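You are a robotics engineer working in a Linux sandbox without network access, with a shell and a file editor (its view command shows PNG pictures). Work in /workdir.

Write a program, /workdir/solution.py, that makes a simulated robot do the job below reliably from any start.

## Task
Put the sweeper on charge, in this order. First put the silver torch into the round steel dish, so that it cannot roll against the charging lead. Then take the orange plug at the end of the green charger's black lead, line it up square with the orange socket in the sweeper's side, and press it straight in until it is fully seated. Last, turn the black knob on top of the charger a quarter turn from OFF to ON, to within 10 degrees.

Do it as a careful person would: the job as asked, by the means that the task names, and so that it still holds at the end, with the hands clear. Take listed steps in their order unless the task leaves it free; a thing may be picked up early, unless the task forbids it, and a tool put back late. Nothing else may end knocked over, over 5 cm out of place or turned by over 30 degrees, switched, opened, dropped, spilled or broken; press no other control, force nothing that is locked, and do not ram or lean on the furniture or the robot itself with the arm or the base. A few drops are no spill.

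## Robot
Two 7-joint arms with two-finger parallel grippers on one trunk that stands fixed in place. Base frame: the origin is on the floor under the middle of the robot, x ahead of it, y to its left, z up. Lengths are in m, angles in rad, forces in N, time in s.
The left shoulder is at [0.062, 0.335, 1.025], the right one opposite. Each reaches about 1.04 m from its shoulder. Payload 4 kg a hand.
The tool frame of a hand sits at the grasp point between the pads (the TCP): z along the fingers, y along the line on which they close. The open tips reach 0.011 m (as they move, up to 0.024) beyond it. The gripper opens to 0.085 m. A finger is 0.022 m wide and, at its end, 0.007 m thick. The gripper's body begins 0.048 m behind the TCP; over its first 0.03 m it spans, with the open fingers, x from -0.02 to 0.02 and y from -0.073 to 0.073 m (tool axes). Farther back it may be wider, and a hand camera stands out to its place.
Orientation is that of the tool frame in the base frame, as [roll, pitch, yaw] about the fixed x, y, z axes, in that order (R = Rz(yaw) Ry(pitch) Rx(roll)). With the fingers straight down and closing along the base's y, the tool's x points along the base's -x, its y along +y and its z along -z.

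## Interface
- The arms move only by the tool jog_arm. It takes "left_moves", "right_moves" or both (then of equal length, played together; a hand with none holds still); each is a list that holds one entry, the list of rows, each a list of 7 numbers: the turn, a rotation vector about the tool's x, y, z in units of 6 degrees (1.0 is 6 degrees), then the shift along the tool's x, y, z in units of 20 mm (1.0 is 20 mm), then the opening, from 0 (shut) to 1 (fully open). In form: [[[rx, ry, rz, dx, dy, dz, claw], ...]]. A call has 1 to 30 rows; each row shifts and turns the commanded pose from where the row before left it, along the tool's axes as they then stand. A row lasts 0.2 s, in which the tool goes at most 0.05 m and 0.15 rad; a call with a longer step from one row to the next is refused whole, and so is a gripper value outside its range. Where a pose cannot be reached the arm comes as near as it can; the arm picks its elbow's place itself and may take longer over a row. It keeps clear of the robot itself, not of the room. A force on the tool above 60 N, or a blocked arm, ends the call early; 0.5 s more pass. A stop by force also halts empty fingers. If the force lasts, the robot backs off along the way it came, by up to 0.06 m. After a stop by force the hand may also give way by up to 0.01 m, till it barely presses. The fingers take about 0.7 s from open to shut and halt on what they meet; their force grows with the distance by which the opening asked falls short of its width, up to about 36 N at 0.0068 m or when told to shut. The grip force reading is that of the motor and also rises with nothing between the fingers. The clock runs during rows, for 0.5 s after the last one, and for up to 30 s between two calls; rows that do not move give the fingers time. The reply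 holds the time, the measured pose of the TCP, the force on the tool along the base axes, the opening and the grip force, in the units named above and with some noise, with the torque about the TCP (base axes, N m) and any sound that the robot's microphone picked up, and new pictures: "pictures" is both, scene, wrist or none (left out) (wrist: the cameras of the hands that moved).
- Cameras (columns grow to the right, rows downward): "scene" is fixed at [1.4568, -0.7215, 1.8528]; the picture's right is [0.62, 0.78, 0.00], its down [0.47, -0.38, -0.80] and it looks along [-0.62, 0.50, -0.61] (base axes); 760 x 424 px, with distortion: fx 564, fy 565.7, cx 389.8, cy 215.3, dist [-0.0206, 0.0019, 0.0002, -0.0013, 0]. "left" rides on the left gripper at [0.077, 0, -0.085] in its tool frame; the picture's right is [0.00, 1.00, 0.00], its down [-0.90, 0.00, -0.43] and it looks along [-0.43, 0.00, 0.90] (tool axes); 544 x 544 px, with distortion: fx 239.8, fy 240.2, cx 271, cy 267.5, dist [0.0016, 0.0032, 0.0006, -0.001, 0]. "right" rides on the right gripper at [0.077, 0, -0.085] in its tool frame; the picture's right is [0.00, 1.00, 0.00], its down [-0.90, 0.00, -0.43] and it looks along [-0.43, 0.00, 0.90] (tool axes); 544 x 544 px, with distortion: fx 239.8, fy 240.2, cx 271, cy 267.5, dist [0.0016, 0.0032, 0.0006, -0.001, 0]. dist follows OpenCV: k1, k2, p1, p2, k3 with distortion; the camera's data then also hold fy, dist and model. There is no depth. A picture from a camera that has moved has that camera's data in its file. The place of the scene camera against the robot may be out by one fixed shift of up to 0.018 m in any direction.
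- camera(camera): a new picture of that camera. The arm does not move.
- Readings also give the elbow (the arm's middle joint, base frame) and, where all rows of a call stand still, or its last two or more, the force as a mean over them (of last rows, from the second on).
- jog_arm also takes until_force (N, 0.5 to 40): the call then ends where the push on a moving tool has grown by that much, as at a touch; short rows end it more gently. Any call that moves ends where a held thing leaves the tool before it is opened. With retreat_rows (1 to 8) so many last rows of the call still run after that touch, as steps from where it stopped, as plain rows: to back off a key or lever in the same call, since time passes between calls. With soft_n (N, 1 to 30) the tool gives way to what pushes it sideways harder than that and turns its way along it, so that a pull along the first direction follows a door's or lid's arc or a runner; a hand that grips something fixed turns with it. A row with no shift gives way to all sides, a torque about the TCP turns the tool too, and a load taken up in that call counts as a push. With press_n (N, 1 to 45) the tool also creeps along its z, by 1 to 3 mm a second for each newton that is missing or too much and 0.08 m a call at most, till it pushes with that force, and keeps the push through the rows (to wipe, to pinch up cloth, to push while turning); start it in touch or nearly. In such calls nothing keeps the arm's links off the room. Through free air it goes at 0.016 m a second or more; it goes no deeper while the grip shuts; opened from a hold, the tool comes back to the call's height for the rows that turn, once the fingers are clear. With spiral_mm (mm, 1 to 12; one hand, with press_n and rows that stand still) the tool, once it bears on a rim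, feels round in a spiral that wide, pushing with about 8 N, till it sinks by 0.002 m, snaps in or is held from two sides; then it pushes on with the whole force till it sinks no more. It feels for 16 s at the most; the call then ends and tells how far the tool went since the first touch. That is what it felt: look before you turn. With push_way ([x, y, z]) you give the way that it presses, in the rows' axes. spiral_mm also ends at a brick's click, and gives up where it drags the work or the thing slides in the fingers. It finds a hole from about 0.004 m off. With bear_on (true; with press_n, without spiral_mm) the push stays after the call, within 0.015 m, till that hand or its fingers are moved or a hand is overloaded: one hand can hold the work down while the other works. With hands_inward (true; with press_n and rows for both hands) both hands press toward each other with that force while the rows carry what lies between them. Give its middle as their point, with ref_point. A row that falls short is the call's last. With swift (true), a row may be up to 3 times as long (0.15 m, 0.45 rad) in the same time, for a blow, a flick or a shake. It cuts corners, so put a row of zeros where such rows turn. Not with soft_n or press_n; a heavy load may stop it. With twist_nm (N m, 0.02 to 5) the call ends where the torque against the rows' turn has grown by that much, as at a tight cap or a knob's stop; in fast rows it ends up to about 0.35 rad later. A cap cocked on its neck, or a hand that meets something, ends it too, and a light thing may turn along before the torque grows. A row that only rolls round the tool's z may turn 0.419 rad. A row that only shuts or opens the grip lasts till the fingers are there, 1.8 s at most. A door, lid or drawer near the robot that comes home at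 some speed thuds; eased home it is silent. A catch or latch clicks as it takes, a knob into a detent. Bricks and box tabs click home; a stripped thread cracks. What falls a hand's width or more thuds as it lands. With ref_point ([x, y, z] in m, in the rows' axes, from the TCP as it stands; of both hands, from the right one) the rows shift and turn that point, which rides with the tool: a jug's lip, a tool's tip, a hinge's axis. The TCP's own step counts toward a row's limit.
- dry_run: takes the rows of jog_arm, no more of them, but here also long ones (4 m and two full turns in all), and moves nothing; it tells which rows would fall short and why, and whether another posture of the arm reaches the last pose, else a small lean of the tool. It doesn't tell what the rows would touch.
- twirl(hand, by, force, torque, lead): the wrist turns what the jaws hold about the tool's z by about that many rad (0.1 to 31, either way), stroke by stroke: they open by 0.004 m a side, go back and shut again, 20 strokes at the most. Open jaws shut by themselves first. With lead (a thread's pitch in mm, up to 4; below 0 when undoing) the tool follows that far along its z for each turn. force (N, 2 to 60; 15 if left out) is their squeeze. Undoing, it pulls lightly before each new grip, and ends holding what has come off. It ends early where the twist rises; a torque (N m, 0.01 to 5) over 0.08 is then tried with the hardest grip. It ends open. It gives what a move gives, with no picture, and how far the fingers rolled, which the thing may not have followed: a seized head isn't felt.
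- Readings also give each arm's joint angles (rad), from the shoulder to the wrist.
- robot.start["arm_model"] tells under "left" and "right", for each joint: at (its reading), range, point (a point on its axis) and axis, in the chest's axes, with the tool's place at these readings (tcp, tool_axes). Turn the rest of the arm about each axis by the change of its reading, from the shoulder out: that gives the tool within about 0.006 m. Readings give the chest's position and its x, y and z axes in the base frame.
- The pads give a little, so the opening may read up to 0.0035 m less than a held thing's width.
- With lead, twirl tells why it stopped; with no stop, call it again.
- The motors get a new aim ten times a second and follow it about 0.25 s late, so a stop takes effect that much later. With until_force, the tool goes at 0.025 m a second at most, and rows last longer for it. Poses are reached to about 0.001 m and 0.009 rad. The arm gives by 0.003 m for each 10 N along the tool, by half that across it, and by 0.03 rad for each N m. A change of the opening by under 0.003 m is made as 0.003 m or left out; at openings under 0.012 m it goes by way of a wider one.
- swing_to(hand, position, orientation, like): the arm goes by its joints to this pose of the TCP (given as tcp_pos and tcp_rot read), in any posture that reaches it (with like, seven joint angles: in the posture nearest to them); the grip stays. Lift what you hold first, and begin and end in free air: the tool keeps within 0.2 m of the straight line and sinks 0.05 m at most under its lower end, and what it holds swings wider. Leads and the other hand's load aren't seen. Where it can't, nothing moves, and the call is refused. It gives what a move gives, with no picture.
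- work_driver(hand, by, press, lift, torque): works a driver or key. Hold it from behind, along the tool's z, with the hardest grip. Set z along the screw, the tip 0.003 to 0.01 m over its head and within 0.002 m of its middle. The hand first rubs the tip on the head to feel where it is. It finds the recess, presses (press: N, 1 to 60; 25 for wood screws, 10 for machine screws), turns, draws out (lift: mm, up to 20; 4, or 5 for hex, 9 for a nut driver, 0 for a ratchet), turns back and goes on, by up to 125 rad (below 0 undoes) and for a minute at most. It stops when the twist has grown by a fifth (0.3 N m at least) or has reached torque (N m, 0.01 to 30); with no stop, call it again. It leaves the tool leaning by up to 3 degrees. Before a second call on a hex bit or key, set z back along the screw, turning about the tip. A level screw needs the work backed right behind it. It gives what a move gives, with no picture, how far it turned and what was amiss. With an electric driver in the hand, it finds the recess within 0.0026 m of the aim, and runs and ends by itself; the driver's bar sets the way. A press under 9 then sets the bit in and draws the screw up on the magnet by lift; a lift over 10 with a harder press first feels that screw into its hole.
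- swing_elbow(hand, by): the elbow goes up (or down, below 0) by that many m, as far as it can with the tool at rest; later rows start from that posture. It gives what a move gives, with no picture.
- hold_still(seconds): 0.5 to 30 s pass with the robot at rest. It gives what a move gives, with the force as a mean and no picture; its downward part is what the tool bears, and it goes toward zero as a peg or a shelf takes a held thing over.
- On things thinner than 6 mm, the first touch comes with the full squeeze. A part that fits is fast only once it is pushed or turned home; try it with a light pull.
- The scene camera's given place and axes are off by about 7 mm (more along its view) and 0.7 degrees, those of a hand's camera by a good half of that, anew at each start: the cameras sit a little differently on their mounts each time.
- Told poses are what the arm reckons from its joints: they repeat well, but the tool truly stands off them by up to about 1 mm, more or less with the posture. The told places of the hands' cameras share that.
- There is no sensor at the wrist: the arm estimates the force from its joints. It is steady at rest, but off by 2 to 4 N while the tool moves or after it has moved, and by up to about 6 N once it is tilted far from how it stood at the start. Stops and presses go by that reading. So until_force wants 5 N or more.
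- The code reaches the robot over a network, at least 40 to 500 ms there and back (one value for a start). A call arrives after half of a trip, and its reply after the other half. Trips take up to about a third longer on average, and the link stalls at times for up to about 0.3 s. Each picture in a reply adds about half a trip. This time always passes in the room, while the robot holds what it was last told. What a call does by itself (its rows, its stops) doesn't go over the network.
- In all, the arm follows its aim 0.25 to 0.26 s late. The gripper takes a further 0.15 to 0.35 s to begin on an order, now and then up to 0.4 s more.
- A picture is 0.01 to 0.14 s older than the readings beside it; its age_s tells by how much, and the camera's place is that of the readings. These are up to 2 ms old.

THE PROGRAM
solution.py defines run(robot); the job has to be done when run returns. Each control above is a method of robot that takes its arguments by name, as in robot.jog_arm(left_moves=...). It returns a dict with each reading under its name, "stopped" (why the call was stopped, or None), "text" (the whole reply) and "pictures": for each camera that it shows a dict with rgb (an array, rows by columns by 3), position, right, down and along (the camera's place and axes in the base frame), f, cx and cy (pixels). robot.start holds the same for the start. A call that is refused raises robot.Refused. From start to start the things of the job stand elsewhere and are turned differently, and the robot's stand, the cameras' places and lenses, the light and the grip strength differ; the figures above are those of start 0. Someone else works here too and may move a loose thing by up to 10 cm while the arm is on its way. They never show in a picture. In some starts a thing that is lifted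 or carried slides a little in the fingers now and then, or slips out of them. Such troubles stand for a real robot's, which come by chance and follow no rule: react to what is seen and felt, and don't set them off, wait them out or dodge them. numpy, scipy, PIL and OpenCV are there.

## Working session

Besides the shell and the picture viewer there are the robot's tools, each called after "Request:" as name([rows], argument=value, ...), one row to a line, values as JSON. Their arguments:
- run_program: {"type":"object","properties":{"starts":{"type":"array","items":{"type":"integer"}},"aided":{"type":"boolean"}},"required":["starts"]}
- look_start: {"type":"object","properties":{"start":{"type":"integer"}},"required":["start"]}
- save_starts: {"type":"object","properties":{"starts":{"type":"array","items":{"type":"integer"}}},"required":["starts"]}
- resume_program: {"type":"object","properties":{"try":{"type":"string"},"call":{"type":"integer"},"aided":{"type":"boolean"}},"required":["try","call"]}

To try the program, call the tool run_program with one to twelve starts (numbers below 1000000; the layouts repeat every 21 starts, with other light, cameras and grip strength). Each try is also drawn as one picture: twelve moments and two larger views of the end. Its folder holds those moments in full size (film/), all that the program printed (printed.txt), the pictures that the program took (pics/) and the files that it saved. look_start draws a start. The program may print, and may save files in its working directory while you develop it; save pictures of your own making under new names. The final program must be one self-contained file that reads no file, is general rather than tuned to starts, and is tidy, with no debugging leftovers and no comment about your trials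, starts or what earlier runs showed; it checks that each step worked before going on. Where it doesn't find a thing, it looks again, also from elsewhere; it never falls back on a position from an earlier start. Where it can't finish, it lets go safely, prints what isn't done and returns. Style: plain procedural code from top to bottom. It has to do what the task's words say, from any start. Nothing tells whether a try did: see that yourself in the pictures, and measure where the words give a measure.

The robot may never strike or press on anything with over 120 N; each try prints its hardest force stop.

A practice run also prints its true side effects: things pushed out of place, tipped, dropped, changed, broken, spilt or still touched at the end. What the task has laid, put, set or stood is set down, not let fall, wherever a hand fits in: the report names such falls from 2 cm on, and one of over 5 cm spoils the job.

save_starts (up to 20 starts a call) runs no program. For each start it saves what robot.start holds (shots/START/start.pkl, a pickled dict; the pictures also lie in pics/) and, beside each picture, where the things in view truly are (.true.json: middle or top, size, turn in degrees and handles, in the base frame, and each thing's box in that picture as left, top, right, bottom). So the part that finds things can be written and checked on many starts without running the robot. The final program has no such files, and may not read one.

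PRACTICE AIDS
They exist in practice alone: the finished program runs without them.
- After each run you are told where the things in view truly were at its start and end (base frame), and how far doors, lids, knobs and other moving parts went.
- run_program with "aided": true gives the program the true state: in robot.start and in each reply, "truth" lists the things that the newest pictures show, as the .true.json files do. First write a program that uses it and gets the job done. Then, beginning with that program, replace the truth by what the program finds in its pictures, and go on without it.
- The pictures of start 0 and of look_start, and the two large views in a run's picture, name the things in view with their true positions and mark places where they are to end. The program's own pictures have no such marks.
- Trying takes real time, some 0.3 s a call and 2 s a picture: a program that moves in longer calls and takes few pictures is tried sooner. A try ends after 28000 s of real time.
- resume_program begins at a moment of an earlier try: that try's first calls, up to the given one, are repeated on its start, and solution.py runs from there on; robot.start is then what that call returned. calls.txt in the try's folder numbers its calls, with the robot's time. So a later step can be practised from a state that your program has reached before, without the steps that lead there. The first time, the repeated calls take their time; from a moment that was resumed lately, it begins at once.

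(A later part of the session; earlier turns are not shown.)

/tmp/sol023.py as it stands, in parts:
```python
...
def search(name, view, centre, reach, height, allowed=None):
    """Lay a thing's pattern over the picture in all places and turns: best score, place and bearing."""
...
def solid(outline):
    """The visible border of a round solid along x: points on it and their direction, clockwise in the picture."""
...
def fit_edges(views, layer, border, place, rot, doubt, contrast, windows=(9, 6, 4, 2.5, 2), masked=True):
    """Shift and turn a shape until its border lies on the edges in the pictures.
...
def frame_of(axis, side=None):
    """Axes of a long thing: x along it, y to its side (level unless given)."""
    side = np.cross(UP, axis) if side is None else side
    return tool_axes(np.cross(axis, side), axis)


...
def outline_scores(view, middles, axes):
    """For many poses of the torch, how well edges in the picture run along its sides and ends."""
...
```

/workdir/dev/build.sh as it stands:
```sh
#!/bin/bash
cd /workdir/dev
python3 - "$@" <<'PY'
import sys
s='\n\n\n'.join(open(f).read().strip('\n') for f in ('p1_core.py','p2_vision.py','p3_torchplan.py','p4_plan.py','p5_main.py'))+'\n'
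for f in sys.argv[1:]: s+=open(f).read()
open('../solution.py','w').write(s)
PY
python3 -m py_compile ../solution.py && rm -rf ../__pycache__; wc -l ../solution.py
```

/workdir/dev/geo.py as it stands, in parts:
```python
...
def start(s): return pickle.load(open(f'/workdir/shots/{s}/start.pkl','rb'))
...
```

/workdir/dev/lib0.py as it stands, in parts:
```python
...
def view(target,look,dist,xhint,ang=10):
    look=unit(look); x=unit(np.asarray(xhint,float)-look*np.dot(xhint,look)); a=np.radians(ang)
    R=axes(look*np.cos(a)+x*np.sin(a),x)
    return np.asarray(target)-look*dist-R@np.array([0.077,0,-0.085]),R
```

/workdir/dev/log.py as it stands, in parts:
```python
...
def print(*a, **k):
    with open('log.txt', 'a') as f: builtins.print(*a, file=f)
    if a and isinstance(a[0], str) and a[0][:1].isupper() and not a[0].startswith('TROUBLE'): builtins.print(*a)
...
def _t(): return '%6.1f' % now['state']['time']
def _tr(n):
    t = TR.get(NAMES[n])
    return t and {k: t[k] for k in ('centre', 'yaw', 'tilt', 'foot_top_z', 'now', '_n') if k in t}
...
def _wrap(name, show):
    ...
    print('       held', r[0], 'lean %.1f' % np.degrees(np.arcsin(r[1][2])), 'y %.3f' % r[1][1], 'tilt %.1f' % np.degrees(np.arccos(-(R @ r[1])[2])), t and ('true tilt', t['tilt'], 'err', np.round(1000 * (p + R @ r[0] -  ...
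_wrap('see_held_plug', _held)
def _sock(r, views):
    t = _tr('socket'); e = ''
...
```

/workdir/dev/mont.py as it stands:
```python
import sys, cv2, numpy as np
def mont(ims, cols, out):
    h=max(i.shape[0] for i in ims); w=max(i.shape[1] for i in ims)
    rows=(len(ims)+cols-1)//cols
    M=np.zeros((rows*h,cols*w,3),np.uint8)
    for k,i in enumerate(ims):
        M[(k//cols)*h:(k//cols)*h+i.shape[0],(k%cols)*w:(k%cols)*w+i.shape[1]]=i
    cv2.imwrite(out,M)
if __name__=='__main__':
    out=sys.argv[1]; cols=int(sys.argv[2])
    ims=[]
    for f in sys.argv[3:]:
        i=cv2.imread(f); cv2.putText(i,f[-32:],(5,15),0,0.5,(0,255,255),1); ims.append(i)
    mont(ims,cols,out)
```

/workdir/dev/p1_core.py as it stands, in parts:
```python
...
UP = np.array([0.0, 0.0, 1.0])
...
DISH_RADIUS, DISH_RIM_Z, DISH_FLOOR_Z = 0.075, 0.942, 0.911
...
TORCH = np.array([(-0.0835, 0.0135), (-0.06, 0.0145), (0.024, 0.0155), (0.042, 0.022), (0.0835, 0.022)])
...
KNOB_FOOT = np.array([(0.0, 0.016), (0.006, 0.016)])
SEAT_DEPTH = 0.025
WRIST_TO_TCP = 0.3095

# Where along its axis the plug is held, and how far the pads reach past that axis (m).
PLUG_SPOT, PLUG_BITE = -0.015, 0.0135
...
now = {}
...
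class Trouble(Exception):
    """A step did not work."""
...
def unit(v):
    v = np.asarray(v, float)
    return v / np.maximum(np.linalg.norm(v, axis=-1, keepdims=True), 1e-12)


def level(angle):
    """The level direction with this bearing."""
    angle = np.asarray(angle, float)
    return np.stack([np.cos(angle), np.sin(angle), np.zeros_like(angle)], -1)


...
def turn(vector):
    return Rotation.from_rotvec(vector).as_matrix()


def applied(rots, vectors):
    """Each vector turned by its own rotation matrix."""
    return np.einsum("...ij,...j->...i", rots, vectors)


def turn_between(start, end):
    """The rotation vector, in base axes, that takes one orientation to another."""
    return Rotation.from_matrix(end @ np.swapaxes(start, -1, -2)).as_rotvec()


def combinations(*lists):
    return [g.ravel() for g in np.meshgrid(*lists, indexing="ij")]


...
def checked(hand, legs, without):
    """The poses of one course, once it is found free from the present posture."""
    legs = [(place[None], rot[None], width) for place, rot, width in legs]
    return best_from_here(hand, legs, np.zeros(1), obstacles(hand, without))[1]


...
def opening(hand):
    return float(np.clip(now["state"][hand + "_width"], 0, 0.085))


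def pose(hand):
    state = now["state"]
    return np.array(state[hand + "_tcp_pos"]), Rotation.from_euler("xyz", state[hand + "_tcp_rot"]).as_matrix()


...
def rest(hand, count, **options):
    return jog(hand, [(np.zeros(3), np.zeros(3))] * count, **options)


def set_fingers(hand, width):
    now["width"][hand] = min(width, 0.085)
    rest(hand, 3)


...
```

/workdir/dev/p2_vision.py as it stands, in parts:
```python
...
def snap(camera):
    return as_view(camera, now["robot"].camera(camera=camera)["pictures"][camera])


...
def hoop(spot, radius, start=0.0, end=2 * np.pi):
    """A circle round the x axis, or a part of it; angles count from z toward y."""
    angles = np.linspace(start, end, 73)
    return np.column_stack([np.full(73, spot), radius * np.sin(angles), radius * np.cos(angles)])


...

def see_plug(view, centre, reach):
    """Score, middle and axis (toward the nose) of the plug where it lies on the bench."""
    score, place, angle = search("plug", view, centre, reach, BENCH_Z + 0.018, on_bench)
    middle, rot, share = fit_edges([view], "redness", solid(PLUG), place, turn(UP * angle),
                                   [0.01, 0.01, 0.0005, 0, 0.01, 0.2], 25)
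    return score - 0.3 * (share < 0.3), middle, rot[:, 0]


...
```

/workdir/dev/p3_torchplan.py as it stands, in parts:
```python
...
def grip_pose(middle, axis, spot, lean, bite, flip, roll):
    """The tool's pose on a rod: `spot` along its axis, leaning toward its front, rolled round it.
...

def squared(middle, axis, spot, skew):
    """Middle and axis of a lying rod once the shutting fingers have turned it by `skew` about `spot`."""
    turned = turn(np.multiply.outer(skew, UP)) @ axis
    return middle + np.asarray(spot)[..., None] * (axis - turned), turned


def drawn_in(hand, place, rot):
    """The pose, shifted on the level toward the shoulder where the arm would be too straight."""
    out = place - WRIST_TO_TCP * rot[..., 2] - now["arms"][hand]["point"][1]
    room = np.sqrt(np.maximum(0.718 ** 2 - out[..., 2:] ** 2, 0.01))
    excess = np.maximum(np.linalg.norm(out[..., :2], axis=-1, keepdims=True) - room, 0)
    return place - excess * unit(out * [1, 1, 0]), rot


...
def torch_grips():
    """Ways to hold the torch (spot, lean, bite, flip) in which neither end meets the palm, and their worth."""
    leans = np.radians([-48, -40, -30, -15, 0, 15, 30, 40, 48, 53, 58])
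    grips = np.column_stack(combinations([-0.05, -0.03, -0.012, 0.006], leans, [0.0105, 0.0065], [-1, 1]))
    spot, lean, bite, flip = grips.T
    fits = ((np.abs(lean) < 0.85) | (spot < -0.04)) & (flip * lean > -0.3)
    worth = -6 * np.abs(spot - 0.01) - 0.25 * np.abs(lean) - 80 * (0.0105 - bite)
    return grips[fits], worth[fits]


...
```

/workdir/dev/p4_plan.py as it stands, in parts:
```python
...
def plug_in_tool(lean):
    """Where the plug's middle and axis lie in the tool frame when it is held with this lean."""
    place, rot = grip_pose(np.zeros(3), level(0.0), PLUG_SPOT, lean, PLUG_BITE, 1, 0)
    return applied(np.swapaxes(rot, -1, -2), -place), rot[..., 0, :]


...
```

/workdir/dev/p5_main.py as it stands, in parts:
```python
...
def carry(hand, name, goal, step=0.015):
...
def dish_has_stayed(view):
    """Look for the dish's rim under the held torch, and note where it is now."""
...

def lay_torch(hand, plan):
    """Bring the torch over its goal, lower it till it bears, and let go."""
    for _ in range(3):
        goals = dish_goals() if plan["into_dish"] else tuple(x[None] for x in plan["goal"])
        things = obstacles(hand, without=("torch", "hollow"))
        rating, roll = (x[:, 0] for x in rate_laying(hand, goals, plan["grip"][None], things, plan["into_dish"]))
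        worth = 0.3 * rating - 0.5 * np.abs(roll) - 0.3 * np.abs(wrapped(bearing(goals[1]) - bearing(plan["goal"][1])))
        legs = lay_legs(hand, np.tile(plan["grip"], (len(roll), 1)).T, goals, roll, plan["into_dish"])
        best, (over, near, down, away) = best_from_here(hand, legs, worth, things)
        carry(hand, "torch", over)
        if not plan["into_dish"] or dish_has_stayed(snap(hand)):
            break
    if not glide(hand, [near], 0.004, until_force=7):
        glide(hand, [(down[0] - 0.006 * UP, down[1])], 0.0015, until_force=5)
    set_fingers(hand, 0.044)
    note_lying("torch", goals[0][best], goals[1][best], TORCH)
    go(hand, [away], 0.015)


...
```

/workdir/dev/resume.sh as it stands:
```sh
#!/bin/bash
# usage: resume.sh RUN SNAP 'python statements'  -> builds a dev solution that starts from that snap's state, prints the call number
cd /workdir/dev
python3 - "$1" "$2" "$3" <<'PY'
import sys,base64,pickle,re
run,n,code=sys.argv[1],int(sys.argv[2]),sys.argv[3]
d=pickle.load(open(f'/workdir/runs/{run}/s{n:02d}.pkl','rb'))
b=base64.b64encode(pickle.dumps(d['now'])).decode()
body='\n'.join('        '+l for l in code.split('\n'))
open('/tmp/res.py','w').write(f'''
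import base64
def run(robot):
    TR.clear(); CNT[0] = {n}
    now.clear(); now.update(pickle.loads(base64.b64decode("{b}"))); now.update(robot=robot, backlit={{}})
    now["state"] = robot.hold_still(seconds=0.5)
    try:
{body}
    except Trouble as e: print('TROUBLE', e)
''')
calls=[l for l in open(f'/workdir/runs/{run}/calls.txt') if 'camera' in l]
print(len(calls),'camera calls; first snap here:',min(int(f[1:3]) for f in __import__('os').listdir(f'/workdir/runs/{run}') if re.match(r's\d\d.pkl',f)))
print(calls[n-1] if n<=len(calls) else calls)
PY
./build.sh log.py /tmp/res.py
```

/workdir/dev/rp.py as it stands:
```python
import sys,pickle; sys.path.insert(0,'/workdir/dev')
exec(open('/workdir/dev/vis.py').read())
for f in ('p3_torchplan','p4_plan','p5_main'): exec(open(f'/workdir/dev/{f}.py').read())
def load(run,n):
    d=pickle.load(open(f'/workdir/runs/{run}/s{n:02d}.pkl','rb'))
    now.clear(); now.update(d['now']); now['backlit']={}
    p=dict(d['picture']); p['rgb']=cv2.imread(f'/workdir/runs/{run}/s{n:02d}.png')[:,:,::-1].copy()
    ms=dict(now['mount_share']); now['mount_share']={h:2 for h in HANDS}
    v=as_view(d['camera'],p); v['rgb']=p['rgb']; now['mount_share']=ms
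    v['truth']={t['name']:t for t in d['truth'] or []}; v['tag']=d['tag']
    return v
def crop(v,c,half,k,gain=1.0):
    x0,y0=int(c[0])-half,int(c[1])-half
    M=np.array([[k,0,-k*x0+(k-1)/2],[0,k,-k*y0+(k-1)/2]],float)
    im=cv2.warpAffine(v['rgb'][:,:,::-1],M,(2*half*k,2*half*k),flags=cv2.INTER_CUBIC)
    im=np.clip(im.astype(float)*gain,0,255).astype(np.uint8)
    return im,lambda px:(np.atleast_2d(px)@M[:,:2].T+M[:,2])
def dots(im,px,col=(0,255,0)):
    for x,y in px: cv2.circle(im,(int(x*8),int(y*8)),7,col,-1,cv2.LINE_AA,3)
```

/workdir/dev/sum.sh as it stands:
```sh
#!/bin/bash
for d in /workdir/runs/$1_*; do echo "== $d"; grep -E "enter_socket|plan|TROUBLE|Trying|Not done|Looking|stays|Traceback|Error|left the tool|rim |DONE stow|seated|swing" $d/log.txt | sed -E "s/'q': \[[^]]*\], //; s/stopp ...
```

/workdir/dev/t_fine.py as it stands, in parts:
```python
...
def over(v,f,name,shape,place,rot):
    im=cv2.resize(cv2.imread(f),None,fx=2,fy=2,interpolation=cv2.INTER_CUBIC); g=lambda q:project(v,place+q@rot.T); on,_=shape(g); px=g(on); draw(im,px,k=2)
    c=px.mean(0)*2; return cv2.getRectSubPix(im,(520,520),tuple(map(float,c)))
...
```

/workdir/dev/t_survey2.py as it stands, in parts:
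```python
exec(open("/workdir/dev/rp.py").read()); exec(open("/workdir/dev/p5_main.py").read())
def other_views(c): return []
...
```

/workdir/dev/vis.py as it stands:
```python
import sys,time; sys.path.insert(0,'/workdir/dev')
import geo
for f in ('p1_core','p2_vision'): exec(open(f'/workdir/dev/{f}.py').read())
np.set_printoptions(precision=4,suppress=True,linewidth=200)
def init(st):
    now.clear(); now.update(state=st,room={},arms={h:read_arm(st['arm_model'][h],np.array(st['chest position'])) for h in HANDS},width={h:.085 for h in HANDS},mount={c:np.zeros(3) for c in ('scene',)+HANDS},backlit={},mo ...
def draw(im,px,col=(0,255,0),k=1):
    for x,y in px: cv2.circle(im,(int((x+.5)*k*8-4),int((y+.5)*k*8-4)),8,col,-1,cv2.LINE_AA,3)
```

View /tmp/m.png

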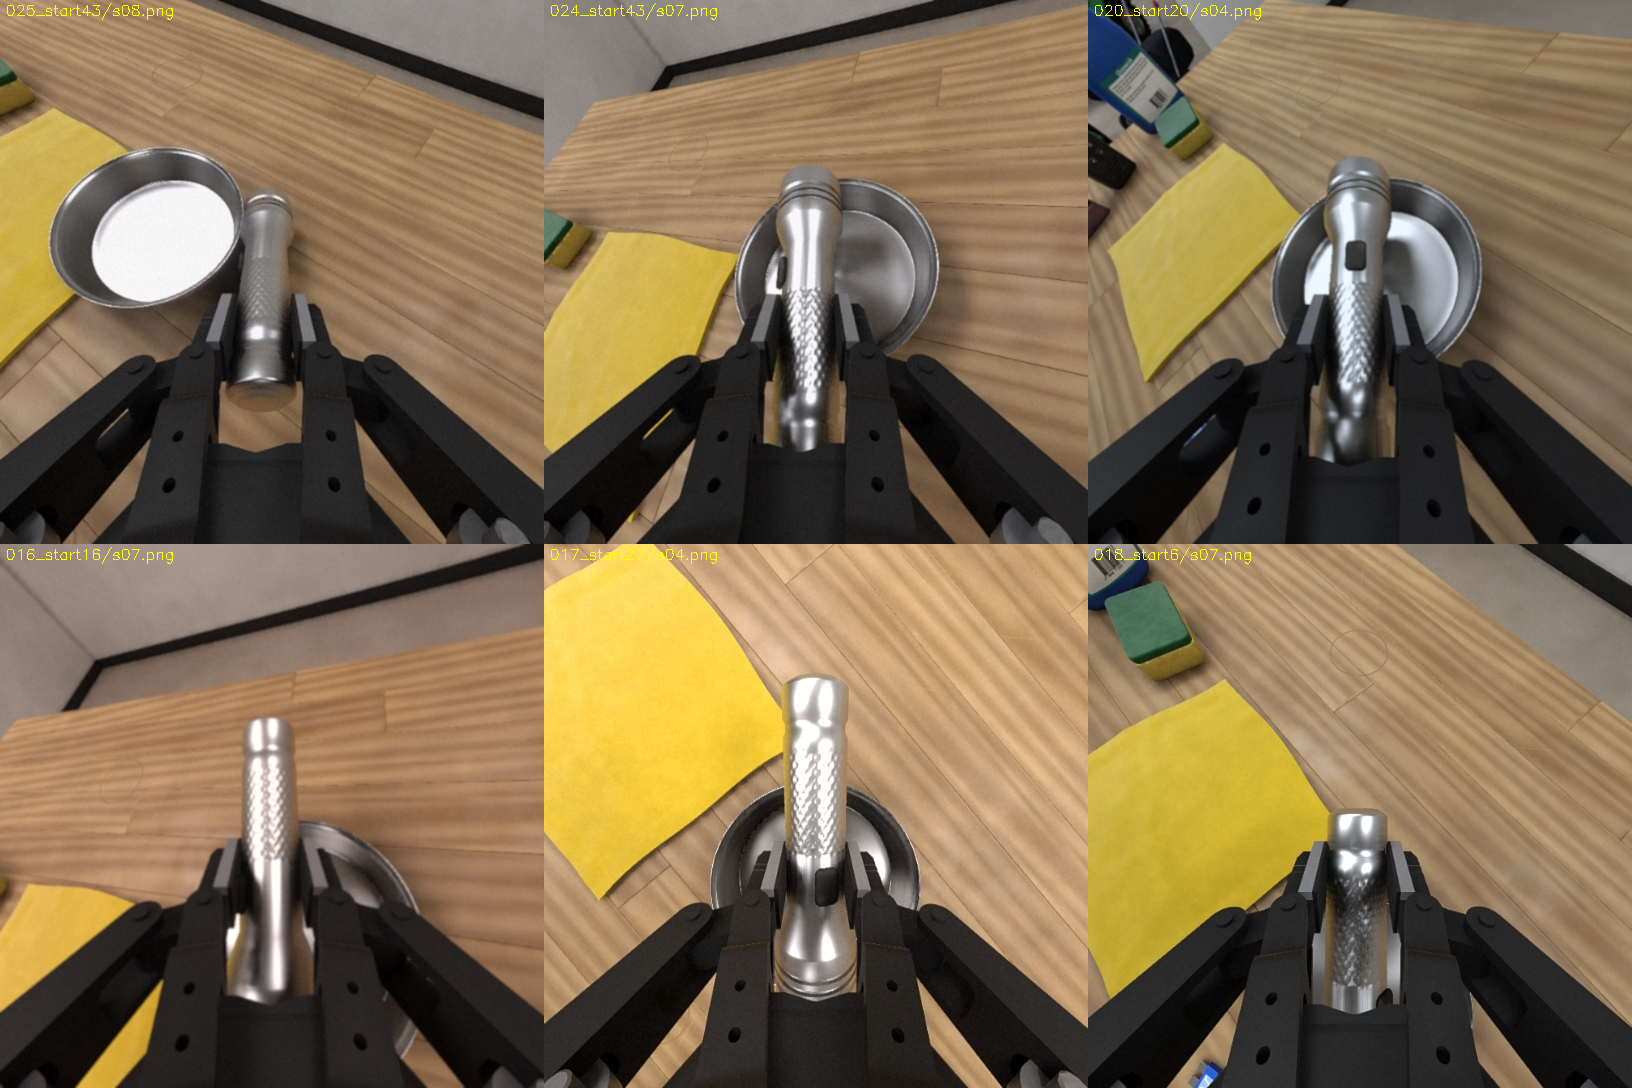

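```bash
cd /workdir; cat > /tmp/t27.py <<'EOF'
exec(open('/workdir/dev/rp.py').read())
import sys,re,time,glob,os
exec(open('/tmp/held.py').read())
from mont import mont
ims=[]
for d in sorted(glob.glob('/workdir/runs/01[6-9]_*')+glob.glob('/workdir/runs/02*')):
    if not os.path.exists(d+'/log.txt'): continue
    run=d.split('/')[-1]; grip=None
    for l in open(d+'/log.txt'):
        m=re.search(r"plan \{.*'grip': (\[[^]]*\])",l)
        if m: grip=np.array(eval(m.group(1))); grip[2]=0.0105; grip[0]={-0.01:-0.012,0.01:0.006}.get(grip[0],grip[0])
        m=re.search(r"snap (\d+) \w+ (lay_torch|lift_clear)",l)
        if m:
            v=load(run,int(m.group(1))); t=v['truth'].get('torch')
            t0=time.time(); r=see_held_torch(v,grip); 
            print(run,m.group(1),grip,'share %.2f low %.3f'%(r[0],lowest(*r[1:])),'true',t and t['foot_top_z'][0], t and 'err %.0f'%(1000*(lowest(*r[1:])-t['foot_top_z'][0])), t and np.round(1000*(r[1]-t['centre'])),'%.1fs'%(time.time()-t0),flush=True)
EOF
cat > /tmp/held.py <<'EOF'
def lowest(middle, axis):
    return np.min(middle[2] + TORCH[:, 0] * axis[2] - TORCH[:, 1] * np.hypot(*axis[:2]))

def see_held_torch(view, grip):
    """The share of its border that was seen, and the middle and axis, of the torch between the pads."""
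    place, rot = pose(view["camera"])
    tcp, tool = grip_pose(np.zeros(3), level(0.0), *grip, 0)
    pivot = place + rot @ ((grip[0] * level(0.0) - tcp) @ tool)
    slide, droop = combinations(np.arange(-0.021, 0.0211, 0.003), np.arange(-0.2, 1.21, 0.04))
    axes = turn(np.multiply.outer(-grip[3] * droop, rot[:, 1])) @ (rot @ tool[0])
    middles = pivot + (slide - grip[0])[:, None] * axes
    score = outline_scores(view, middles, axes)
    fits = []
    some = np.argsort(-score)
    while len(some) and len(fits) < 6:
        i = some[0]
        middle, frame, share = fit_edges([view], "colours", solid(TORCH), middles[i], frame_of(axes[i], rot[:, 1]),
                                         [0.005, 0.002, 0.003, 0, 0.08, 0.02], 25, (6, 4, 3, 2))
        fits.append((share, middle, frame[:, 0]))
        some = some[np.hypot((slide[some] - slide[i]) / 0.008, (droop[some] - droop[i]) / 0.15) > 1]
    return max(fits, key=lambda fit: fit[0])
EOF
python3 /tmp/t27.py
```

```text
016_start15 4 [-0.03    0.84    0.0105  1.    ] share 0.64 low 0.950 true 0.949 err 1 [ 0.  1. -3.] 0.2s
016_start16 7 [ 0.006  -0.7     0.0105 -1.    ] share 0.69 low 0.933 true 0.945 err -12 [ -4.   3. -10.] 0.2s
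016_start17 4 [-0.03    0.84    0.0105  1.    ] share 0.59 low 0.947 true 0.951 err -4 [ 1. -1. -6.] 0.1s
016_start18 6 [0.006  0.52   0.0105 1.    ] share 0.57 low 0.952 true 0.952 err 0 [-0. -0. -5.] 0.2s
016_start19 8 [-0.05    0.93    0.0105  1.    ] share 0.58 low 0.949 true 0.946 err 3 [-6. -4. -5.] 0.2s
016_start20 4 [-0.05    0.93    0.0105  1.    ] share 0.71 low 0.945 true 0.95 err -5 [ 4. -2. -6.] 0.1s
016_start21 4 [-0.05    0.93    0.0105  1.    ] share 0.40 low 0.877 true 0.943 err -66 [-27.   3. -22.] 0.1s
016_start21 5 [-0.05    0.93    0.0105  1.    ] share 0.44 low 0.945 true 0.943 err 2 [-0. -2. -5.] 0.1s
016_start22 7 [-0.05    0.84    0.0105  1.    ] share 0.46 low 0.851 true 0.943 err -92 [-22.  12. -45.] 0.1s
017_start14 4 [ 0.006  -0.84    0.0105 -1.    ] share 0.65 low 0.963 true 0.949 err 14 [-0. -1.  1.] 0.2s
017_start18 4 [0.006  0.52   0.0105 1.    ] share 0.65 low 0.952 true 0.952 err -0 [-4. -3. -5.] 0.2s
017_start23 4 [0.006  0.26   0.0105 1.    ] share 0.60 low 0.950 true 0.951 err -1 [-1. -0. -5.] 0.2s
017_start24 4 [-0.03    0.84    0.0105  1.    ] share 0.62 low 0.949 true 0.948 err 1 [ 3. -0. -5.] 0.2s
017_start24 5 [-0.03    0.84    0.0105  1.    ] share 0.54 low 0.954 true 0.948 err 6 [ 3. -0. -5.] 0.2s
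017_start25 8 [-0.05    0.93    0.0105  1.    ] share 0.66 low 0.950 true 0.942 err 8 [ 1.  4. -4.] 0.1s
017_start26 8 [-0.03    0.84    0.0105  1.    ] share 0.53 low 0.919 true 0.939 err -20 [  6.   3. -10.] 0.1s
017_start27 4 [ 0.006  -0.26    0.0105 -1.    ] share 0.63 low 0.943 true 0.953 err -10 [-3. -2. -6.] 0.2s
017_start28 9 [-0.05    0.93    0.0105  1.    ] share 0.45 low 0.868 true 0.941 err -73 [-31. -14. -28.] 0.1s
017_start29 4 [ 0.006  -0.84    0.0105 -1.    ] share 0.65 low 0.955 true 0.949 err 6 [-5.  2. -3.] 0.2s
017_start30 17 [-0.03    0.84    0.0105  1.    ] share 0.54 low 0.939 true 0.934 err 5 [ 3.  5. -5.] 0.2s
017_start30 18 [-0.03    0.84    0.0105  1.    ] share 0.59 low 0.946 true 0.935 err 11 [ 2.  4. -6.] 0.2s
017_start31 4 [ 0.006  -0.26    0.0105 -1.    ] share 0.50 low 0.949 true 0.951 err -2 [ 1.  3. -2.] 0.2s
017_start39 4 [0.006  0.52   0.0105 1.    ] share 0.70 low 0.953 true 0.951 err 2 [-3. -3. -5.] 0.2s
018_start10 13 [ 0.006  -0.26    0.0105 -1.    ] share 0.50 low 0.942 true 0.946 err -4 [-5.  1. -3.] 0.2s
018_start13 7 [-0.05    0.84    0.0105  1.    ] share 0.59 low 0.948 true 0.951 err -3 [ 0. -0. -5.] 0.1s
018_start2 10 [-0.012   0.26    0.0105  1.    ] share 0.58 low 0.938 true 0.942 err -4 [-2. -2. -5.] 0.2s
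018_start6 7 [-0.05   -0.52    0.0105 -1.    ] share 0.38 low 0.967 true 0.946 err 21 [1. 4. 4.] 0.2s
018_start8 11 [-0.012  -0.84    0.0105 -1.    ] share 0.72 low 0.940 true 0.95 err -10 [-6. -2. -4.] 0.2s
019_start1 11 [-0.05    0.93    0.0105  1.    ] share 0.53 low 0.952 true 0.942 err 10 [ 3. -3. -4.] 0.1s
019_start15 7 [-0.03    0.84    0.0105  1.    ] share 0.42 low 0.925 true 0.946 err -21 [ 10.   1. -14.] 0.1s
019_start17 7 [-0.05    0.93    0.0105  1.    ] share 0.69 low 0.949 true 0.951 err -2 [-0. -1. -6.] 0.1s
019_start20 7 [-0.03    0.84    0.0105  1.    ] share 0.55 low 0.951 true 0.95 err 1 [ 4.  1. -7.] 0.2s
019_start4 11 [-0.05    0.93    0.0105  1.    ] share 0.70 low 0.947 true 0.948 err -1 [ 3. -2. -4.] 0.1s
019_start9 11 [-0.05    0.93    0.0105  1.    ] share 0.73 low 0.951 true 0.945 err 6 [ 3. -3. -3.] 0.1s
020_start1 4 [-0.012   0.84    0.0105  1.    ] share 0.70 low 0.945 true 0.948 err -3 [ 0. -1. -4.] 0.2s
020_start1 5 [-0.012   0.84    0.0105  1.    ] share 0.58 low 0.947 true 0.947 err 0 [-1. -1. -3.] 0.2s
020_start15 4 [-0.03    0.84    0.0105  1.    ] share 0.62 low 0.940 true 0.945 err -5 [ 1.  2. -3.] 0.2s
020_start17 4 [-0.03    0.84    0.0105  1.    ] share 0.45 low 0.932 true 0.952 err -20 [ 5. -2. -9.] 0.1s
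020_start20 4 [-0.03    0.84    0.0105  1.    ] share 0.37 low 0.916 true 0.928 err -12 [ 10.   4. -13.] 0.1s
020_start9 8 [-0.012   0.84    0.0105  1.    ] share 0.27 low 0.876 true 0.952 err -76 [  6.  -1. -27.] 0.2s
020_start9 9 [-0.012   0.84    0.0105  1.    ] share 0.53 low 0.949 true 0.952 err -3 [-0.  0. -4.] 0.2s
024_start43 7 [-0.03    0.84    0.0105  1.    ] share 0.36 low 0.905 true 0.93 err -25 [  9.  -5. -18.] 0.1s
025_start43 8 [-0.05    0.84    0.0105  1.    ] share 0.57 low 0.885 true 0.898 err -13 [ 3. -4. -8.] 0.1s
025_start43 9 [-0.05    0.84    0.0105  1.    ] share 0.54 low 0.895 true 0.897 err -2 [ 1. -3. -3.] 0.1s
```

```bash
cd /workdir/dev
python3 - <<'PY'
s=open('p2_vision.py').read()
s=s.replace('''def see_plug(view, centre, reach):''','''def see_held_torch(view, held, spot):
    """The height of the torch's lowest point. It can slide between the pads, and pivot about `spot`."""
    place, rot = pose(view["camera"])
    pivot, axis = place + rot @ (held[0] + spot * held[1]), rot @ held[1]
    slide, droop = combinations(np.arange(-0.021, 0.0211, 0.003), np.arange(-0.2, 1.21, 0.04))
    axes = turn(np.multiply.outer(droop, unit(np.cross(UP, axis) @ rot[:, 1] * rot[:, 1]))) @ axis
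    middles = pivot + (slide - spot)[:, None] * axes
    unlikely = 0.1 * np.abs(droop - 0.05) + 3 * np.abs(slide)
    some, fits = np.append(unlikely.argmin(), np.argsort(-outline_scores(view, middles, axes))), []
    while len(some) and len(fits) < 10:
        i = some[0]
        middle, frame, share = fit_edges([view], "colours", solid(TORCH), middles[i], frame_of(axes[i], rot[:, 1]),
                                         [0.005, 0.002, 0.002, 0, 0.06, 0.02], 25, (6, 4, 3, 2))
        rims = middle + np.vstack([hoop(*rim) for rim in TORCH]) @ frame.T
        fits.append((share - unlikely[i], rims[:, 2].min()))
        some = some[np.hypot((slide[some] - slide[i]) / 0.008, (droop[some] - droop[i]) / 0.12) > 1]
    return max(fits)[1]


def see_plug(view, centre, reach):''')
open('p2_vision.py','w').write(s)

s=open('p3_torchplan.py').read()
s=s.replace('''def squared(middle, axis, spot, skew):''','''def in_tool(spot, lean, bite, flip):
    """Where a rod's middle and axis lie in the tool frame when it is held in this way."""
    place, rot = grip_pose(np.zeros(3), level(0.0), spot, lean, bite, flip, 0)
    return applied(np.swapaxes(rot, -1, -2), -place), rot[..., 0, :]


def squared(middle, axis, spot, skew):''')
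open('p3_torchplan.py','w').write(s)

s=open('p4_plan.py').read()
s=s.replace('''    """Where the plug's middle and axis lie in the tool frame when it is held with this lean."""
    place, rot = grip_pose(np.zeros(3), level(0.0), PLUG_SPOT, lean, PLUG_BITE, 1, 0)
    return applied(np.swapaxes(rot, -1, -2), -place), rot[..., 0, :]
''','''    return in_tool(PLUG_SPOT, lean, PLUG_BITE, 1)
''')
open('p4_plan.py','w').write(s)

s=open('p5_main.py').read()
s=s.replace('''def lay_torch(hand, plan):''','''def pass_rim(hand, grip, over):
    """Carry the torch to a pose over the dish, but higher by as much as its head hangs down in the fingers."""
    def carry_above(place, rot):
        carry(hand, "torch", *checked(hand, [(*drawn_in(hand, place + rise * UP, rot), 0.03)], ("torch", "hollow")))

    held, (start, rot), shares = in_tool(*grip), pose(hand), np.linspace(0, 1, 21)[:, None]
    places, rots = start + shares * (over[0] - start), turn(shares * turn_between(rot, over[1])) @ rot
    ends = np.array([places, places + rots @ (held[0] + TORCH[-1, 0] * held[1])])
    near = np.linalg.norm((ends - now["dish"])[..., :2], axis=-1).min(0) < DISH_RADIUS + 0.045
    rise = 0.3 * (TORCH_BALANCE - grip[0])
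    for _ in range(4):
        carry_above(places[near.argmax()], rots[near.argmax()])
        lack = DISH_RIM_Z + 0.018 - see_held_torch(snap(hand), held, grip[0])
        if lack < 0.012:
            return carry_above(*over)
        rise += lack
        if rise > 0.11:
            break
    raise Trouble("the torch hangs too low in the fingers")


def lay_torch(hand, plan):''')
s=s.replace('''        carry(hand, "torch", over)
        if not plan["into_dish"] or dish_has_stayed(snap(hand)):
            break
''','''        if not plan["into_dish"]:
            carry(hand, "torch", over)
            break
        pass_rim(hand, plan["grip"], over)
        if dish_has_stayed(snap(hand)):
            break
''')
open('p5_main.py','w').write(s)
s=open('p1_core.py').read()
s=s.replace('''SEAT_DEPTH = 0.025
''','''SEAT_DEPTH = 0.025
TORCH_BALANCE = 0.01
''')
open('p1_core.py','w').write(s)
s=open('p3_torchplan.py').read()
s=s.replace("np.abs(spot - 0.01)","np.abs(spot - TORCH_BALANCE)")
open('p3_torchplan.py','w').write(s)
s=open('/tmp/t27.py').read()
s=s.replace("exec(open('/tmp/held.py').read())\n","").replace("(lay_torch|lift_clear)","(lay_torch|pass_rim)")
s=s[:s.index("            t0=time.time()")]+'''            r=see_held_torch(v,in_tool(*grip),grip[0])
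            if t: ims.append('%s:%s:%s %.0f(%.3f)'%(run,m.group(1),m.group(2)[:3],1000*(r-t['foot_top_z'][0]),t['foot_top_z'][0]))
print('; '.join(ims))
'''
open('/tmp/t27.py','w').write(s)
PY
python3 /tmp/t27.py
```

```text
016_start15:4:lay 2(0.949); 016_start16:7:lay 4(0.945); 016_start17:4:lay -3(0.951); 016_start18:6:lay -0(0.952); 016_start19:8:lay 6(0.946); 016_start20:4:lay -2(0.950); 016_start21:4:lay 3(0.943); 016_start21:5:lay 3(0.943); 016_start22:7:lay 5(0.943); 017_start14:4:lay 16(0.949); 017_start18:4:lay 0(0.952); 017_start23:4:lay -1(0.951); 017_start24:4:lay 1(0.948); 017_start24:5:lay 2(0.948); 017_start25:8:lay 7(0.942); 017_start26:8:lay 4(0.939); 017_start27:4:lay -9(0.953); 017_start28:9:lay 5(0.941); 017_start29:4:lay 5(0.949); 017_start30:17:lay 6(0.934); 017_start30:18:lay 4(0.935); 017_start31:4:lay -6(0.951); 017_start39:4:lay 2(0.951); 018_start10:13:lay 7(0.946); 018_start13:7:lay -3(0.951); 018_start2:10:lay -4(0.942); 018_start6:7:lay 4(0.946); 018_start8:11:lay -11(0.950); 019_start1:11:lay 5(0.942); 019_start15:7:lay 7(0.946); 019_start17:7:lay -0(0.951); 019_start20:7:lay 1(0.950); 019_start4:11:lay 2(0.948); 019_start9:11:lay 1(0.945); 020_start1:4:lay -3(0.948); 020_start1:5:lay -2(0.947); 020_start15:4:lay 1(0.945); 020_start17:4:lay -3(0.952); 020_start20:4:lay 20(0.928); 020_start9:8:lay 1(0.952); 020_start9:9:lay 0(0.952); 024_start43:7:lay 2(0.930); 025_start43:8:lay -3(0.898); 025_start43:9:lay -9(0.897)
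```

```bash
cd /workdir/dev
python3 - <<'PY'
s=open('log.py').read()
s=s.replace("_wrap('see_held_plug', _held)","""_wrap('see_held_plug', _held)
_wrap('see_held_torch', lambda r, v, *a: print('       lowest %.3f' % r, 'true', (_tr('torch') or {}).get('foot_top_z'), 'tcp', pose(v['camera'])[0]))""")
open('log.py','w').write(s)
s=open('sum.sh').read()
s=s.replace('enter_socket|','enter_socket|lowest|')
open('sum.sh','w').write(s)
PY
./resume.sh 024_start43 1 'note_dish(now["dish"]); stow_torch()'
```

```text
19 camera calls; first snap here: 1
2 12.0 s camera

1925 ../solution.py
```

Request:
resume_program(try="023_start43", call=16, aided=true)

```text
start 43: the program ran to its end; ended at 119 s after 37 calls; force stops 0; side effects: none; picture: runs/026_start43/film.png
truly, at the start (base frame, m): torch middle [0.863, -0.105, 0.922], turned -62.0 degrees; steel parts dish middle [0.959, 0.055, 0.921], turned 44.0 degrees; orange charge plug middle [0.689, 0.18, 0.918], turned -45.0 degrees; orange charge socket middle [0.568, 0.476, 0.859], turned -45.0 degrees; charger switch middle [0.431, -0.141, 1.01], turned to 0.0 degrees (shut 0.0, open 90.0); measuring jug middle [0.594, -0.269, 0.972], turned 55.0 degrees; charger cord middle [0.593, 0.03, 0.905]
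truly, at the end (base frame, m): torch middle [0.935, 0.064, 0.949], turned -13.0 degrees; steel parts dish middle [0.958, 0.058, 0.921], turned 41.0 degrees; orange charge plug middle [0.689, 0.18, 0.918], turned -45.0 degrees; orange charge socket middle [0.568, 0.476, 0.859], turned -45.0 degrees; charger switch middle [0.431, -0.141, 1.01], turned to 0.0 degrees (shut 0.0, open 90.0); spare blue fuse middle [0.852, 0.211, 0.902], turned -25.0 degrees; charger cord middle [0.593, 0.03, 0.905]; measuring jug middle [0.594, -0.269, 0.972], turned 55.0 degrees; microfibre cloth middle [1.049, 0.283, 0.903], its own corners [[0.885, 0.285, 0.903], [1.04, 0.123, 0.904], [1.205, 0.279, 0.903], [1.05, 0.441, 0.904]], 100% lying open; spanner middle [0.884, 0.417, 0.904], turned 40.0 degrees
truly, parts that move: charger switch turns from 0 (shut) to 90 (open) degrees: 0 at the start, 0 to 0 on the way, 0 at the end
```

```bash
cd /workdir/runs/026_start43; sed -E "s/'q': \[[^]]*\], //; s/stopped in row/row/" log.txt | cut -c1-200 | head -70
```

```text
  49.5 snap 2 left look_at ('mount', array([0.0037, 0.0009, 0.0013]), 0.95)
       see dish left 0.86 [0.9573 0.0561 0.942 ] 0 err [-2.7  0.1 21. ]
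       see torch left 0.76 [ 0.9006 -0.0053  0.919 ] -40 err [-5.4  1.7  0. ] yaw 2.1 tilt 72
  49.5 plan None
  49.5 snap 3 scene stow_torch
  49.5 plan None
  49.5 plan {'hand': 'left', 'score': -9.23, 'shove': [-0.07, 0.04, 6.02, 0.79, 1.57]}
  54.2 snap 4 left shove_torch
       see torch left 0.78 [ 0.8981 -0.0051  0.9182] -39 err [-7.9  1.9 -0.8] yaw 3.4 tilt 72
  63.1   jog left 11 {'until_force': 7} [0.8489 0.0703 0.9288] F [-2.3 -2.   1.6] w 0.0 None []
  68.4   jog left 22 {'until_force': 9} [0.8094 0.0194 0.9297] F [-1.4 -0.5 -0.8] w 0.0 None []
  76.3 snap 5 left look_at ('mount', array([0.0037, 0.0009, 0.0013]), 0.95)
       see dish left 0.93 [0.9572 0.0565 0.942 ] 0 err [-2.8  0.5 21. ]
       see torch left 0.85 [ 0.8886 -0.0247  0.919 ] -12 err [-6.4 -2.7  0. ] yaw 2.9 tilt 72
  76.3 plan {'hand': 'left', 'score': 0.02, 'grip': [-0.05, 0.84, 0.01, 1.0], 'skew': 0.0, 'roll': 0.0, 'into_dish': True}
  83.3 snap 6 left take
       see torch left 0.82 [ 0.8894 -0.0222  0.919 ] -12 err [-5.6 -0.2  0. ] yaw 2.9 tilt 72
  87.4 snap 7 left take
       see torch left 0.81 [ 0.8896 -0.0223  0.919 ] -12 err [-5.4 -0.3  0. ] yaw 3.2 tilt 72
  92.0   jog left 11 {'until_force': 9} [ 0.8394 -0.012   0.9291] F [-2.5 -0.7  0.8] w 0.0564 None []
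  95.3 took torch 0.03 [ 0.8394 -0.012   0.9293]
  98.6 snap 8 left pass_rim
       lowest 0.920 true [0.931, 1.027] tcp [ 0.8405 -0.0115  1.0026]
 100.6 snap 9 left pass_rim
       lowest 0.985 true [0.971, 1.067] tcp [ 0.8387 -0.0135  1.0425]
 103.4 snap 10 left lay_torch
      TRUE torch {'centre': [0.935, 0.064, 1.02], 'yaw': -14.0, 'tilt': 76, 'foot_top_z': [0.968, 1.072], '_n': 10} tcp [0.8815 0.0698 1.0469]
       rim (array([0.9559, 0.0589, 0.942 ]), np.float32(0.51425743)) clear 0.85
 108.2   jog left 18 {'until_force': 7} [0.8837 0.0695 0.9776] F [-2.4 -1.9  1.3] w 0.03 None []
 110.7   jog left 9 {'until_force': 5} [0.8835 0.0697 0.9714] F [-1.5 -1.4  2. ] w 0.03 row 9 (left hand): the force on the tool changed by as much as was asked; the commanded pose now li []
 118.1 snap 11 left look_at ('mount', array([0.0037, 0.0009, 0.0013]), 0.95)
       see dish left 0.97 [0.9554 0.059  0.942 ] 0 err [-2.6  1.  21. ]
       see torch left 1.02 [0.9347 0.0613 0.9464] -10 err [-0.3 -2.7 -2.6] yaw 3.4 tilt 73
 118.1 DONE stow_torch {'centre': [0.935, 0.064, 0.949], 'yaw': -13.0, 'tilt': 73, 'foot_top_z': [0.907, 0.991], '_n': 11}
```

```bash
cd /workdir/dev; cat > inj4.py <<'EOF'

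_carry0 = carry
INJ = {'n': 0}
def carry(hand, name, goal, step=0.015):
    _carry0(hand, name, goal, step)
    if sys._getframe(1).f_code.co_name == 'carry_above' and INJ['n'] < INJ['times']:
        INJ['n'] += 1
        set_fingers(hand, opening(hand) + 0.0002); rest(hand, 4); w = opening(hand)
        set_fingers(hand, 0); rest(hand, 3)
        print(_t(), 'plan LOOSENED', w, opening(hand))
def plug_in(): raise Trouble('END')
_run2 = run
def run(robot):
    INJ['n'] = 0; INJ['times'] = 1 + int(robot.start['left_tcp_pos'][0] * 1e4) % 2
    _run2(robot)
EOF
./build.sh log.py inj4.py
```

```text
1931 ../solution.py
```

Request:
run_program(starts=[0,1,4,15,17,20], aided=true)

```text
start 0: the program ran to its end; ended at 279 s after 114 calls; force stops 0; side effects: none; picture: runs/027_start0/film.png
truly, at the start (base frame, m): torch middle [0.902, -0.158, 0.922], turned -56.0 degrees; steel parts dish middle [0.969, 0.003, 0.921], turned -49.0 degrees; orange charge plug middle [0.725, 0.074, 0.918], turned -45.0 degrees; orange charge socket middle [0.603, 0.37, 0.859], turned -45.0 degrees; charger switch middle [0.466, -0.247, 1.01], turned to 0.0 degrees (shut 0.0, open 90.0); sweeper key middle [0.629, 0.474, 1.165], turned -45.0 degrees; blue horn button middle [0.666, 0.444, 1.155], slid to -0.0 (shut 0.0, open 0.004)
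truly, at the end (base frame, m): torch middle [0.883, -0.04, 0.921], turned -41.0 degrees; steel parts dish middle [0.968, 0.004, 0.921], turned -51.0 degrees; orange charge plug middle [0.725, 0.074, 0.918], turned -45.0 degrees; orange charge socket middle [0.603, 0.37, 0.859], turned -45.0 degrees; charger switch middle [0.466, -0.247, 1.01], turned to 0.0 degrees (shut 0.0, open 90.0); sweeper key middle [0.629, 0.474, 1.165], turned -45.0 degrees; blue horn button middle [0.666, 0.444, 1.155], slid to -0.0 (shut 0.0, open 0.004)
truly, parts that move: charger switch turns from 0 (shut) to 90 (open) degrees: 0 at the start, 0 to 0 on the way, 0 at the end; blue horn button slides from 0 (shut) to 4 (open) mm: -0 at the start, -0 to -0 on the way, -0 at the end
Trying again, since the torch slipped out of the fingers.
Trying again, since the torch slipped out of the fingers.
Trying again, since the torch is not where it was.
Trying again, since the torch is not where it was.
Trying again, since the torch is not where it was.
Trying again, since the torch is not where it was.
Trying again, since the torch is not where it was.
Trying again, since the torch is not where it was.
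Trying again, since the torch is not where it was.
Trying again, since the torch is not where it was.
Trying again, since the torch is not where it was.
Not done: torch into the dish; plug into the socket; knob to ON, since the torch does not lie in the dish.

start 1: the program ran to its end; ended at 226 s after 83 calls; force stops 0; side effects: none; picture: runs/027_start1/film.png
truly, at the start (base frame, m): torch middle [0.863, -0.105, 0.922], turned -62.0 degrees; steel parts dish middle [0.959, 0.055, 0.921], turned 44.0 degrees; orange charge plug middle [0.689, 0.18, 0.918], turned -45.0 degrees; orange charge socket middle [0.568, 0.476, 0.859], turned -45.0 degrees; charger switch middle [0.431, -0.141, 1.01], turned to 0.0 degrees (shut 0.0, open 90.0); measuring jug middle [0.594, -0.269, 0.972], turned 55.0 degrees
truly, at the end (base frame, m): torch middle [0.934, 0.062, 0.947], turned -14.0 degrees; steel parts dish middle [0.959, 0.055, 0.921], turned 44.0 degrees; orange charge plug middle [0.689, 0.18, 0.918], turned -45.0 degrees; orange charge socket middle [0.568, 0.476, 0.859], turned -45.0 degrees; charger switch middle [0.431, -0.141, 1.01], turned to 0.0 degrees (shut 0.0, open 90.0); measuring jug middle [0.594, -0.269, 0.972], turned 55.0 degrees
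truly, parts that move: charger switch turns from 0 (shut) to 90 (open) degrees: 0 at the start, 0 to 0 on the way, 0 at the end; left cab door turns from 0 (shut) to 100 (open) degrees: 0 at the start, 0 to 0 on the way, 0 at the end
Trying again, since the torch slipped out of the fingers.
Not done: plug into the socket; knob to ON, since END.

start 4: the program ran to its end; ended at 147 s after 66 calls; force stops 0; side effects: none; picture: runs/027_start4/film.png
truly, at the start (base frame, m): torch middle [0.832, -0.13, 0.922], turned 122.0 degrees; steel parts dish middle [0.998, -0.058, 0.921], turned -72.0 degrees; orange charge plug middle [0.689, 0.109, 0.918], turned -45.0 degrees; orange charge socket middle [0.568, 0.405, 0.859], turned -45.0 degrees; charger switch middle [0.431, -0.212, 1.01], turned to 0.0 degrees (shut 0.0, open 90.0); measuring jug middle [0.594, -0.339, 0.972], turned 55.0 degrees; sweeper key middle [0.594, 0.509, 1.165], turned -45.0 degrees; blue horn button middle [0.631, 0.48, 1.155], slid to -0.0 (shut 0.0, open 0.004); charger cord middle [0.593, -0.041, 0.905]; key switch middle [0.594, 0.509, 1.145], turned to 0.0 degrees (shut 0.0, open 60.0)
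truly, at the end (base frame, m): torch middle [0.967, -0.06, 0.952], turned 7.0 degrees; steel parts dish middle [0.997, -0.055, 0.921], turned -76.0 degrees; orange charge plug middle [0.689, 0.109, 0.918], turned -45.0 degrees; orange charge socket middle [0.568, 0.405, 0.859], turned -45.0 degrees; charger switch middle [0.431, -0.212, 1.01], turned to 0.0 degrees (shut 0.0, open 90.0); measuring jug middle [0.594, -0.339, 0.972], turned 55.0 degrees; sweeper key middle [0.594, 0.509, 1.165], turned -45.0 degrees; blue horn button middle [0.631, 0.48, 1.155], slid to -0.0 (shut 0.0, open 0.004); charger cord middle [0.593, -0.041, 0.905]; key switch middle [0.594, 0.509, 1.145], turned to 0.0 degrees (shut 0.0, open 60.0)
truly, parts that move: charger switch turns from 0 (shut) to 90 (open) degrees: 0 at the start, 0 to 0 on the way, 0 at the end; blue horn button slides from 0 (shut) to 4 (open) mm: -0 at the start, -0 to -0 on the way, -0 at the end; key switch turns from 0 (shut) to 60 (open) degrees: 0 at the start, 0 to 0 on the way, 0 at the end
Trying again, since the torch slipped out of the fingers.
Not done: plug into the socket; knob to ON, since END.

start 15: the program ran to its end; ended at 181 s after 79 calls; force stops 0; side effects: none; picture: runs/027_start15/film.png
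truly, at the start (base frame, m): torch middle [0.87, -0.203, 0.922], turned 49.0 degrees; steel parts dish middle [0.941, -0.019, 0.921], turned 130.0 degrees; orange charge plug middle [0.689, 0.109, 0.918], turned -45.0 degrees; orange charge socket middle [0.568, 0.405, 0.859], turned -45.0 degrees; charger switch middle [0.431, -0.212, 1.01], turned to 0.0 degrees (shut 0.0, open 90.0)
truly, at the end (base frame, m): torch middle [0.92, -0.028, 0.951], turned 20.0 degrees; steel parts dish middle [0.941, -0.019, 0.921], turned 130.0 degrees; orange charge plug middle [0.69, 0.109, 0.918], turned -45.0 degrees; orange charge socket middle [0.568, 0.405, 0.859], turned -45.0 degrees; charger switch middle [0.431, -0.212, 1.01], turned to 0.0 degrees (shut 0.0, open 90.0)
truly, parts that move: charger switch turns from 0 (shut) to 90 (open) degrees: 0 at the start, 0 to 0 on the way, 0 at the end
Trying again, since the right arm has no free way from where it stands.
Trying again, since the torch slipped out of the fingers.
Not done: plug into the socket; knob to ON, since END.

start 17: the program ran to its end; ended at 105 s after 49 calls; force stops 0; side effects: none; picture: runs/027_start17/film.png
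truly, at the start (base frame, m): torch middle [0.869, -0.101, 0.922], turned -37.0 degrees; steel parts dish middle [0.938, 0.033, 0.921], turned 129.0 degrees; orange charge plug middle [0.689, 0.109, 0.918], turned -45.0 degrees; orange charge socket middle [0.568, 0.405, 0.859], turned -45.0 degrees; charger switch middle [0.431, -0.212, 1.01], turned to 0.0 degrees (shut 0.0, open 90.0); measuring jug middle [0.594, -0.339, 0.972], turned 55.0 degrees; charger cord middle [0.593, -0.041, 0.905]; sweeper key middle [0.594, 0.509, 1.165], turned -45.0 degrees; blue horn button middle [0.631, 0.48, 1.155], slid to -0.0 (shut 0.0, open 0.004); left cab door middle [0.562, 0.414, 1.581], turned to 0.0 degrees (shut 0.0, open 100.0)
truly, at the end (base frame, m): torch middle [0.917, 0.038, 0.951], turned -12.0 degrees; steel parts dish middle [0.938, 0.033, 0.921], turned 129.0 degrees; orange charge plug middle [0.689, 0.109, 0.918], turned -45.0 degrees; orange charge socket middle [0.568, 0.405, 0.859], turned -45.0 degrees; charger switch middle [0.431, -0.212, 1.01], turned to 0.0 degrees (shut 0.0, open 90.0); measuring jug middle [0.594, -0.339, 0.972], turned 55.0 degrees; charger cord middle [0.593, -0.041, 0.905]; sweeper key middle [0.594, 0.509, 1.165], turned -45.0 degrees; blue horn button middle [0.631, 0.48, 1.155], slid to -0.0 (shut 0.0, open 0.004); left cab door middle [0.562, 0.414, 1.581], turned to 0.0 degrees (shut 0.0, open 100.0)
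truly, parts that move: charger switch turns from 0 (shut) to 90 (open) degrees: 0 at the start, 0 to 0 on the way, 0 at the end; blue horn button slides from 0 (shut) to 4 (open) mm: -0 at the start, -0 to -0 on the way, -0 at the end; left cab door turns from 0 (shut) to 100 (open) degrees: 0 at the start, 0 to 0 on the way, 0 at the end
Trying again, since the torch slipped out of the fingers.
Trying again, since the left hand fell short (None).
Not done: plug into the socket; knob to ON, since END.

start 20: the program ran to its end; ended at 109 s after 46 calls; force stops 0; side effects: none; picture: runs/027_start20/film.png
truly, at the start (base frame, m): torch middle [0.863, -0.173, 0.922], turned -7.0 degrees; steel parts dish middle [0.967, -0.02, 0.921], turned -132.0 degrees; orange charge plug middle [0.689, 0.109, 0.918], turned -45.0 degrees; orange charge socket middle [0.568, 0.405, 0.859], turned -45.0 degrees; charger switch middle [0.431, -0.212, 1.01], turned to 0.0 degrees (shut 0.0, open 90.0); measuring jug middle [0.594, -0.339, 0.972], turned 55.0 degrees; sweeper key middle [0.594, 0.509, 1.165], turned -45.0 degrees; blue horn button middle [0.631, 0.48, 1.155], slid to -0.0 (shut 0.0, open 0.004); charger cord middle [0.593, -0.041, 0.905]
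truly, at the end (base frame, m): torch middle [0.946, -0.029, 0.951], turned 11.0 degrees; steel parts dish middle [0.967, -0.02, 0.921], turned -132.0 degrees; orange charge plug middle [0.689, 0.109, 0.918], turned -45.0 degrees; orange charge socket middle [0.568, 0.405, 0.859], turned -45.0 degrees; charger switch middle [0.431, -0.212, 1.01], turned to 0.0 degrees (shut 0.0, open 90.0); measuring jug middle [0.594, -0.339, 0.972], turned 55.0 degrees; sweeper key middle [0.594, 0.509, 1.165], turned -45.0 degrees; blue horn button middle [0.631, 0.48, 1.155], slid to -0.0 (shut 0.0, open 0.004); charger cord middle [0.593, -0.041, 0.905]
truly, parts that move: charger switch turns from 0 (shut) to 90 (open) degrees: 0 at the start, 0 to 0 on the way, 0 at the end; blue horn button slides from 0 (shut) to 4 (open) mm: -0 at the start, -0 to -0 on the way, -0 at the end
Trying again, since the torch slipped out of the fingers.
Not done: plug into the socket; knob to ON, since END.
```

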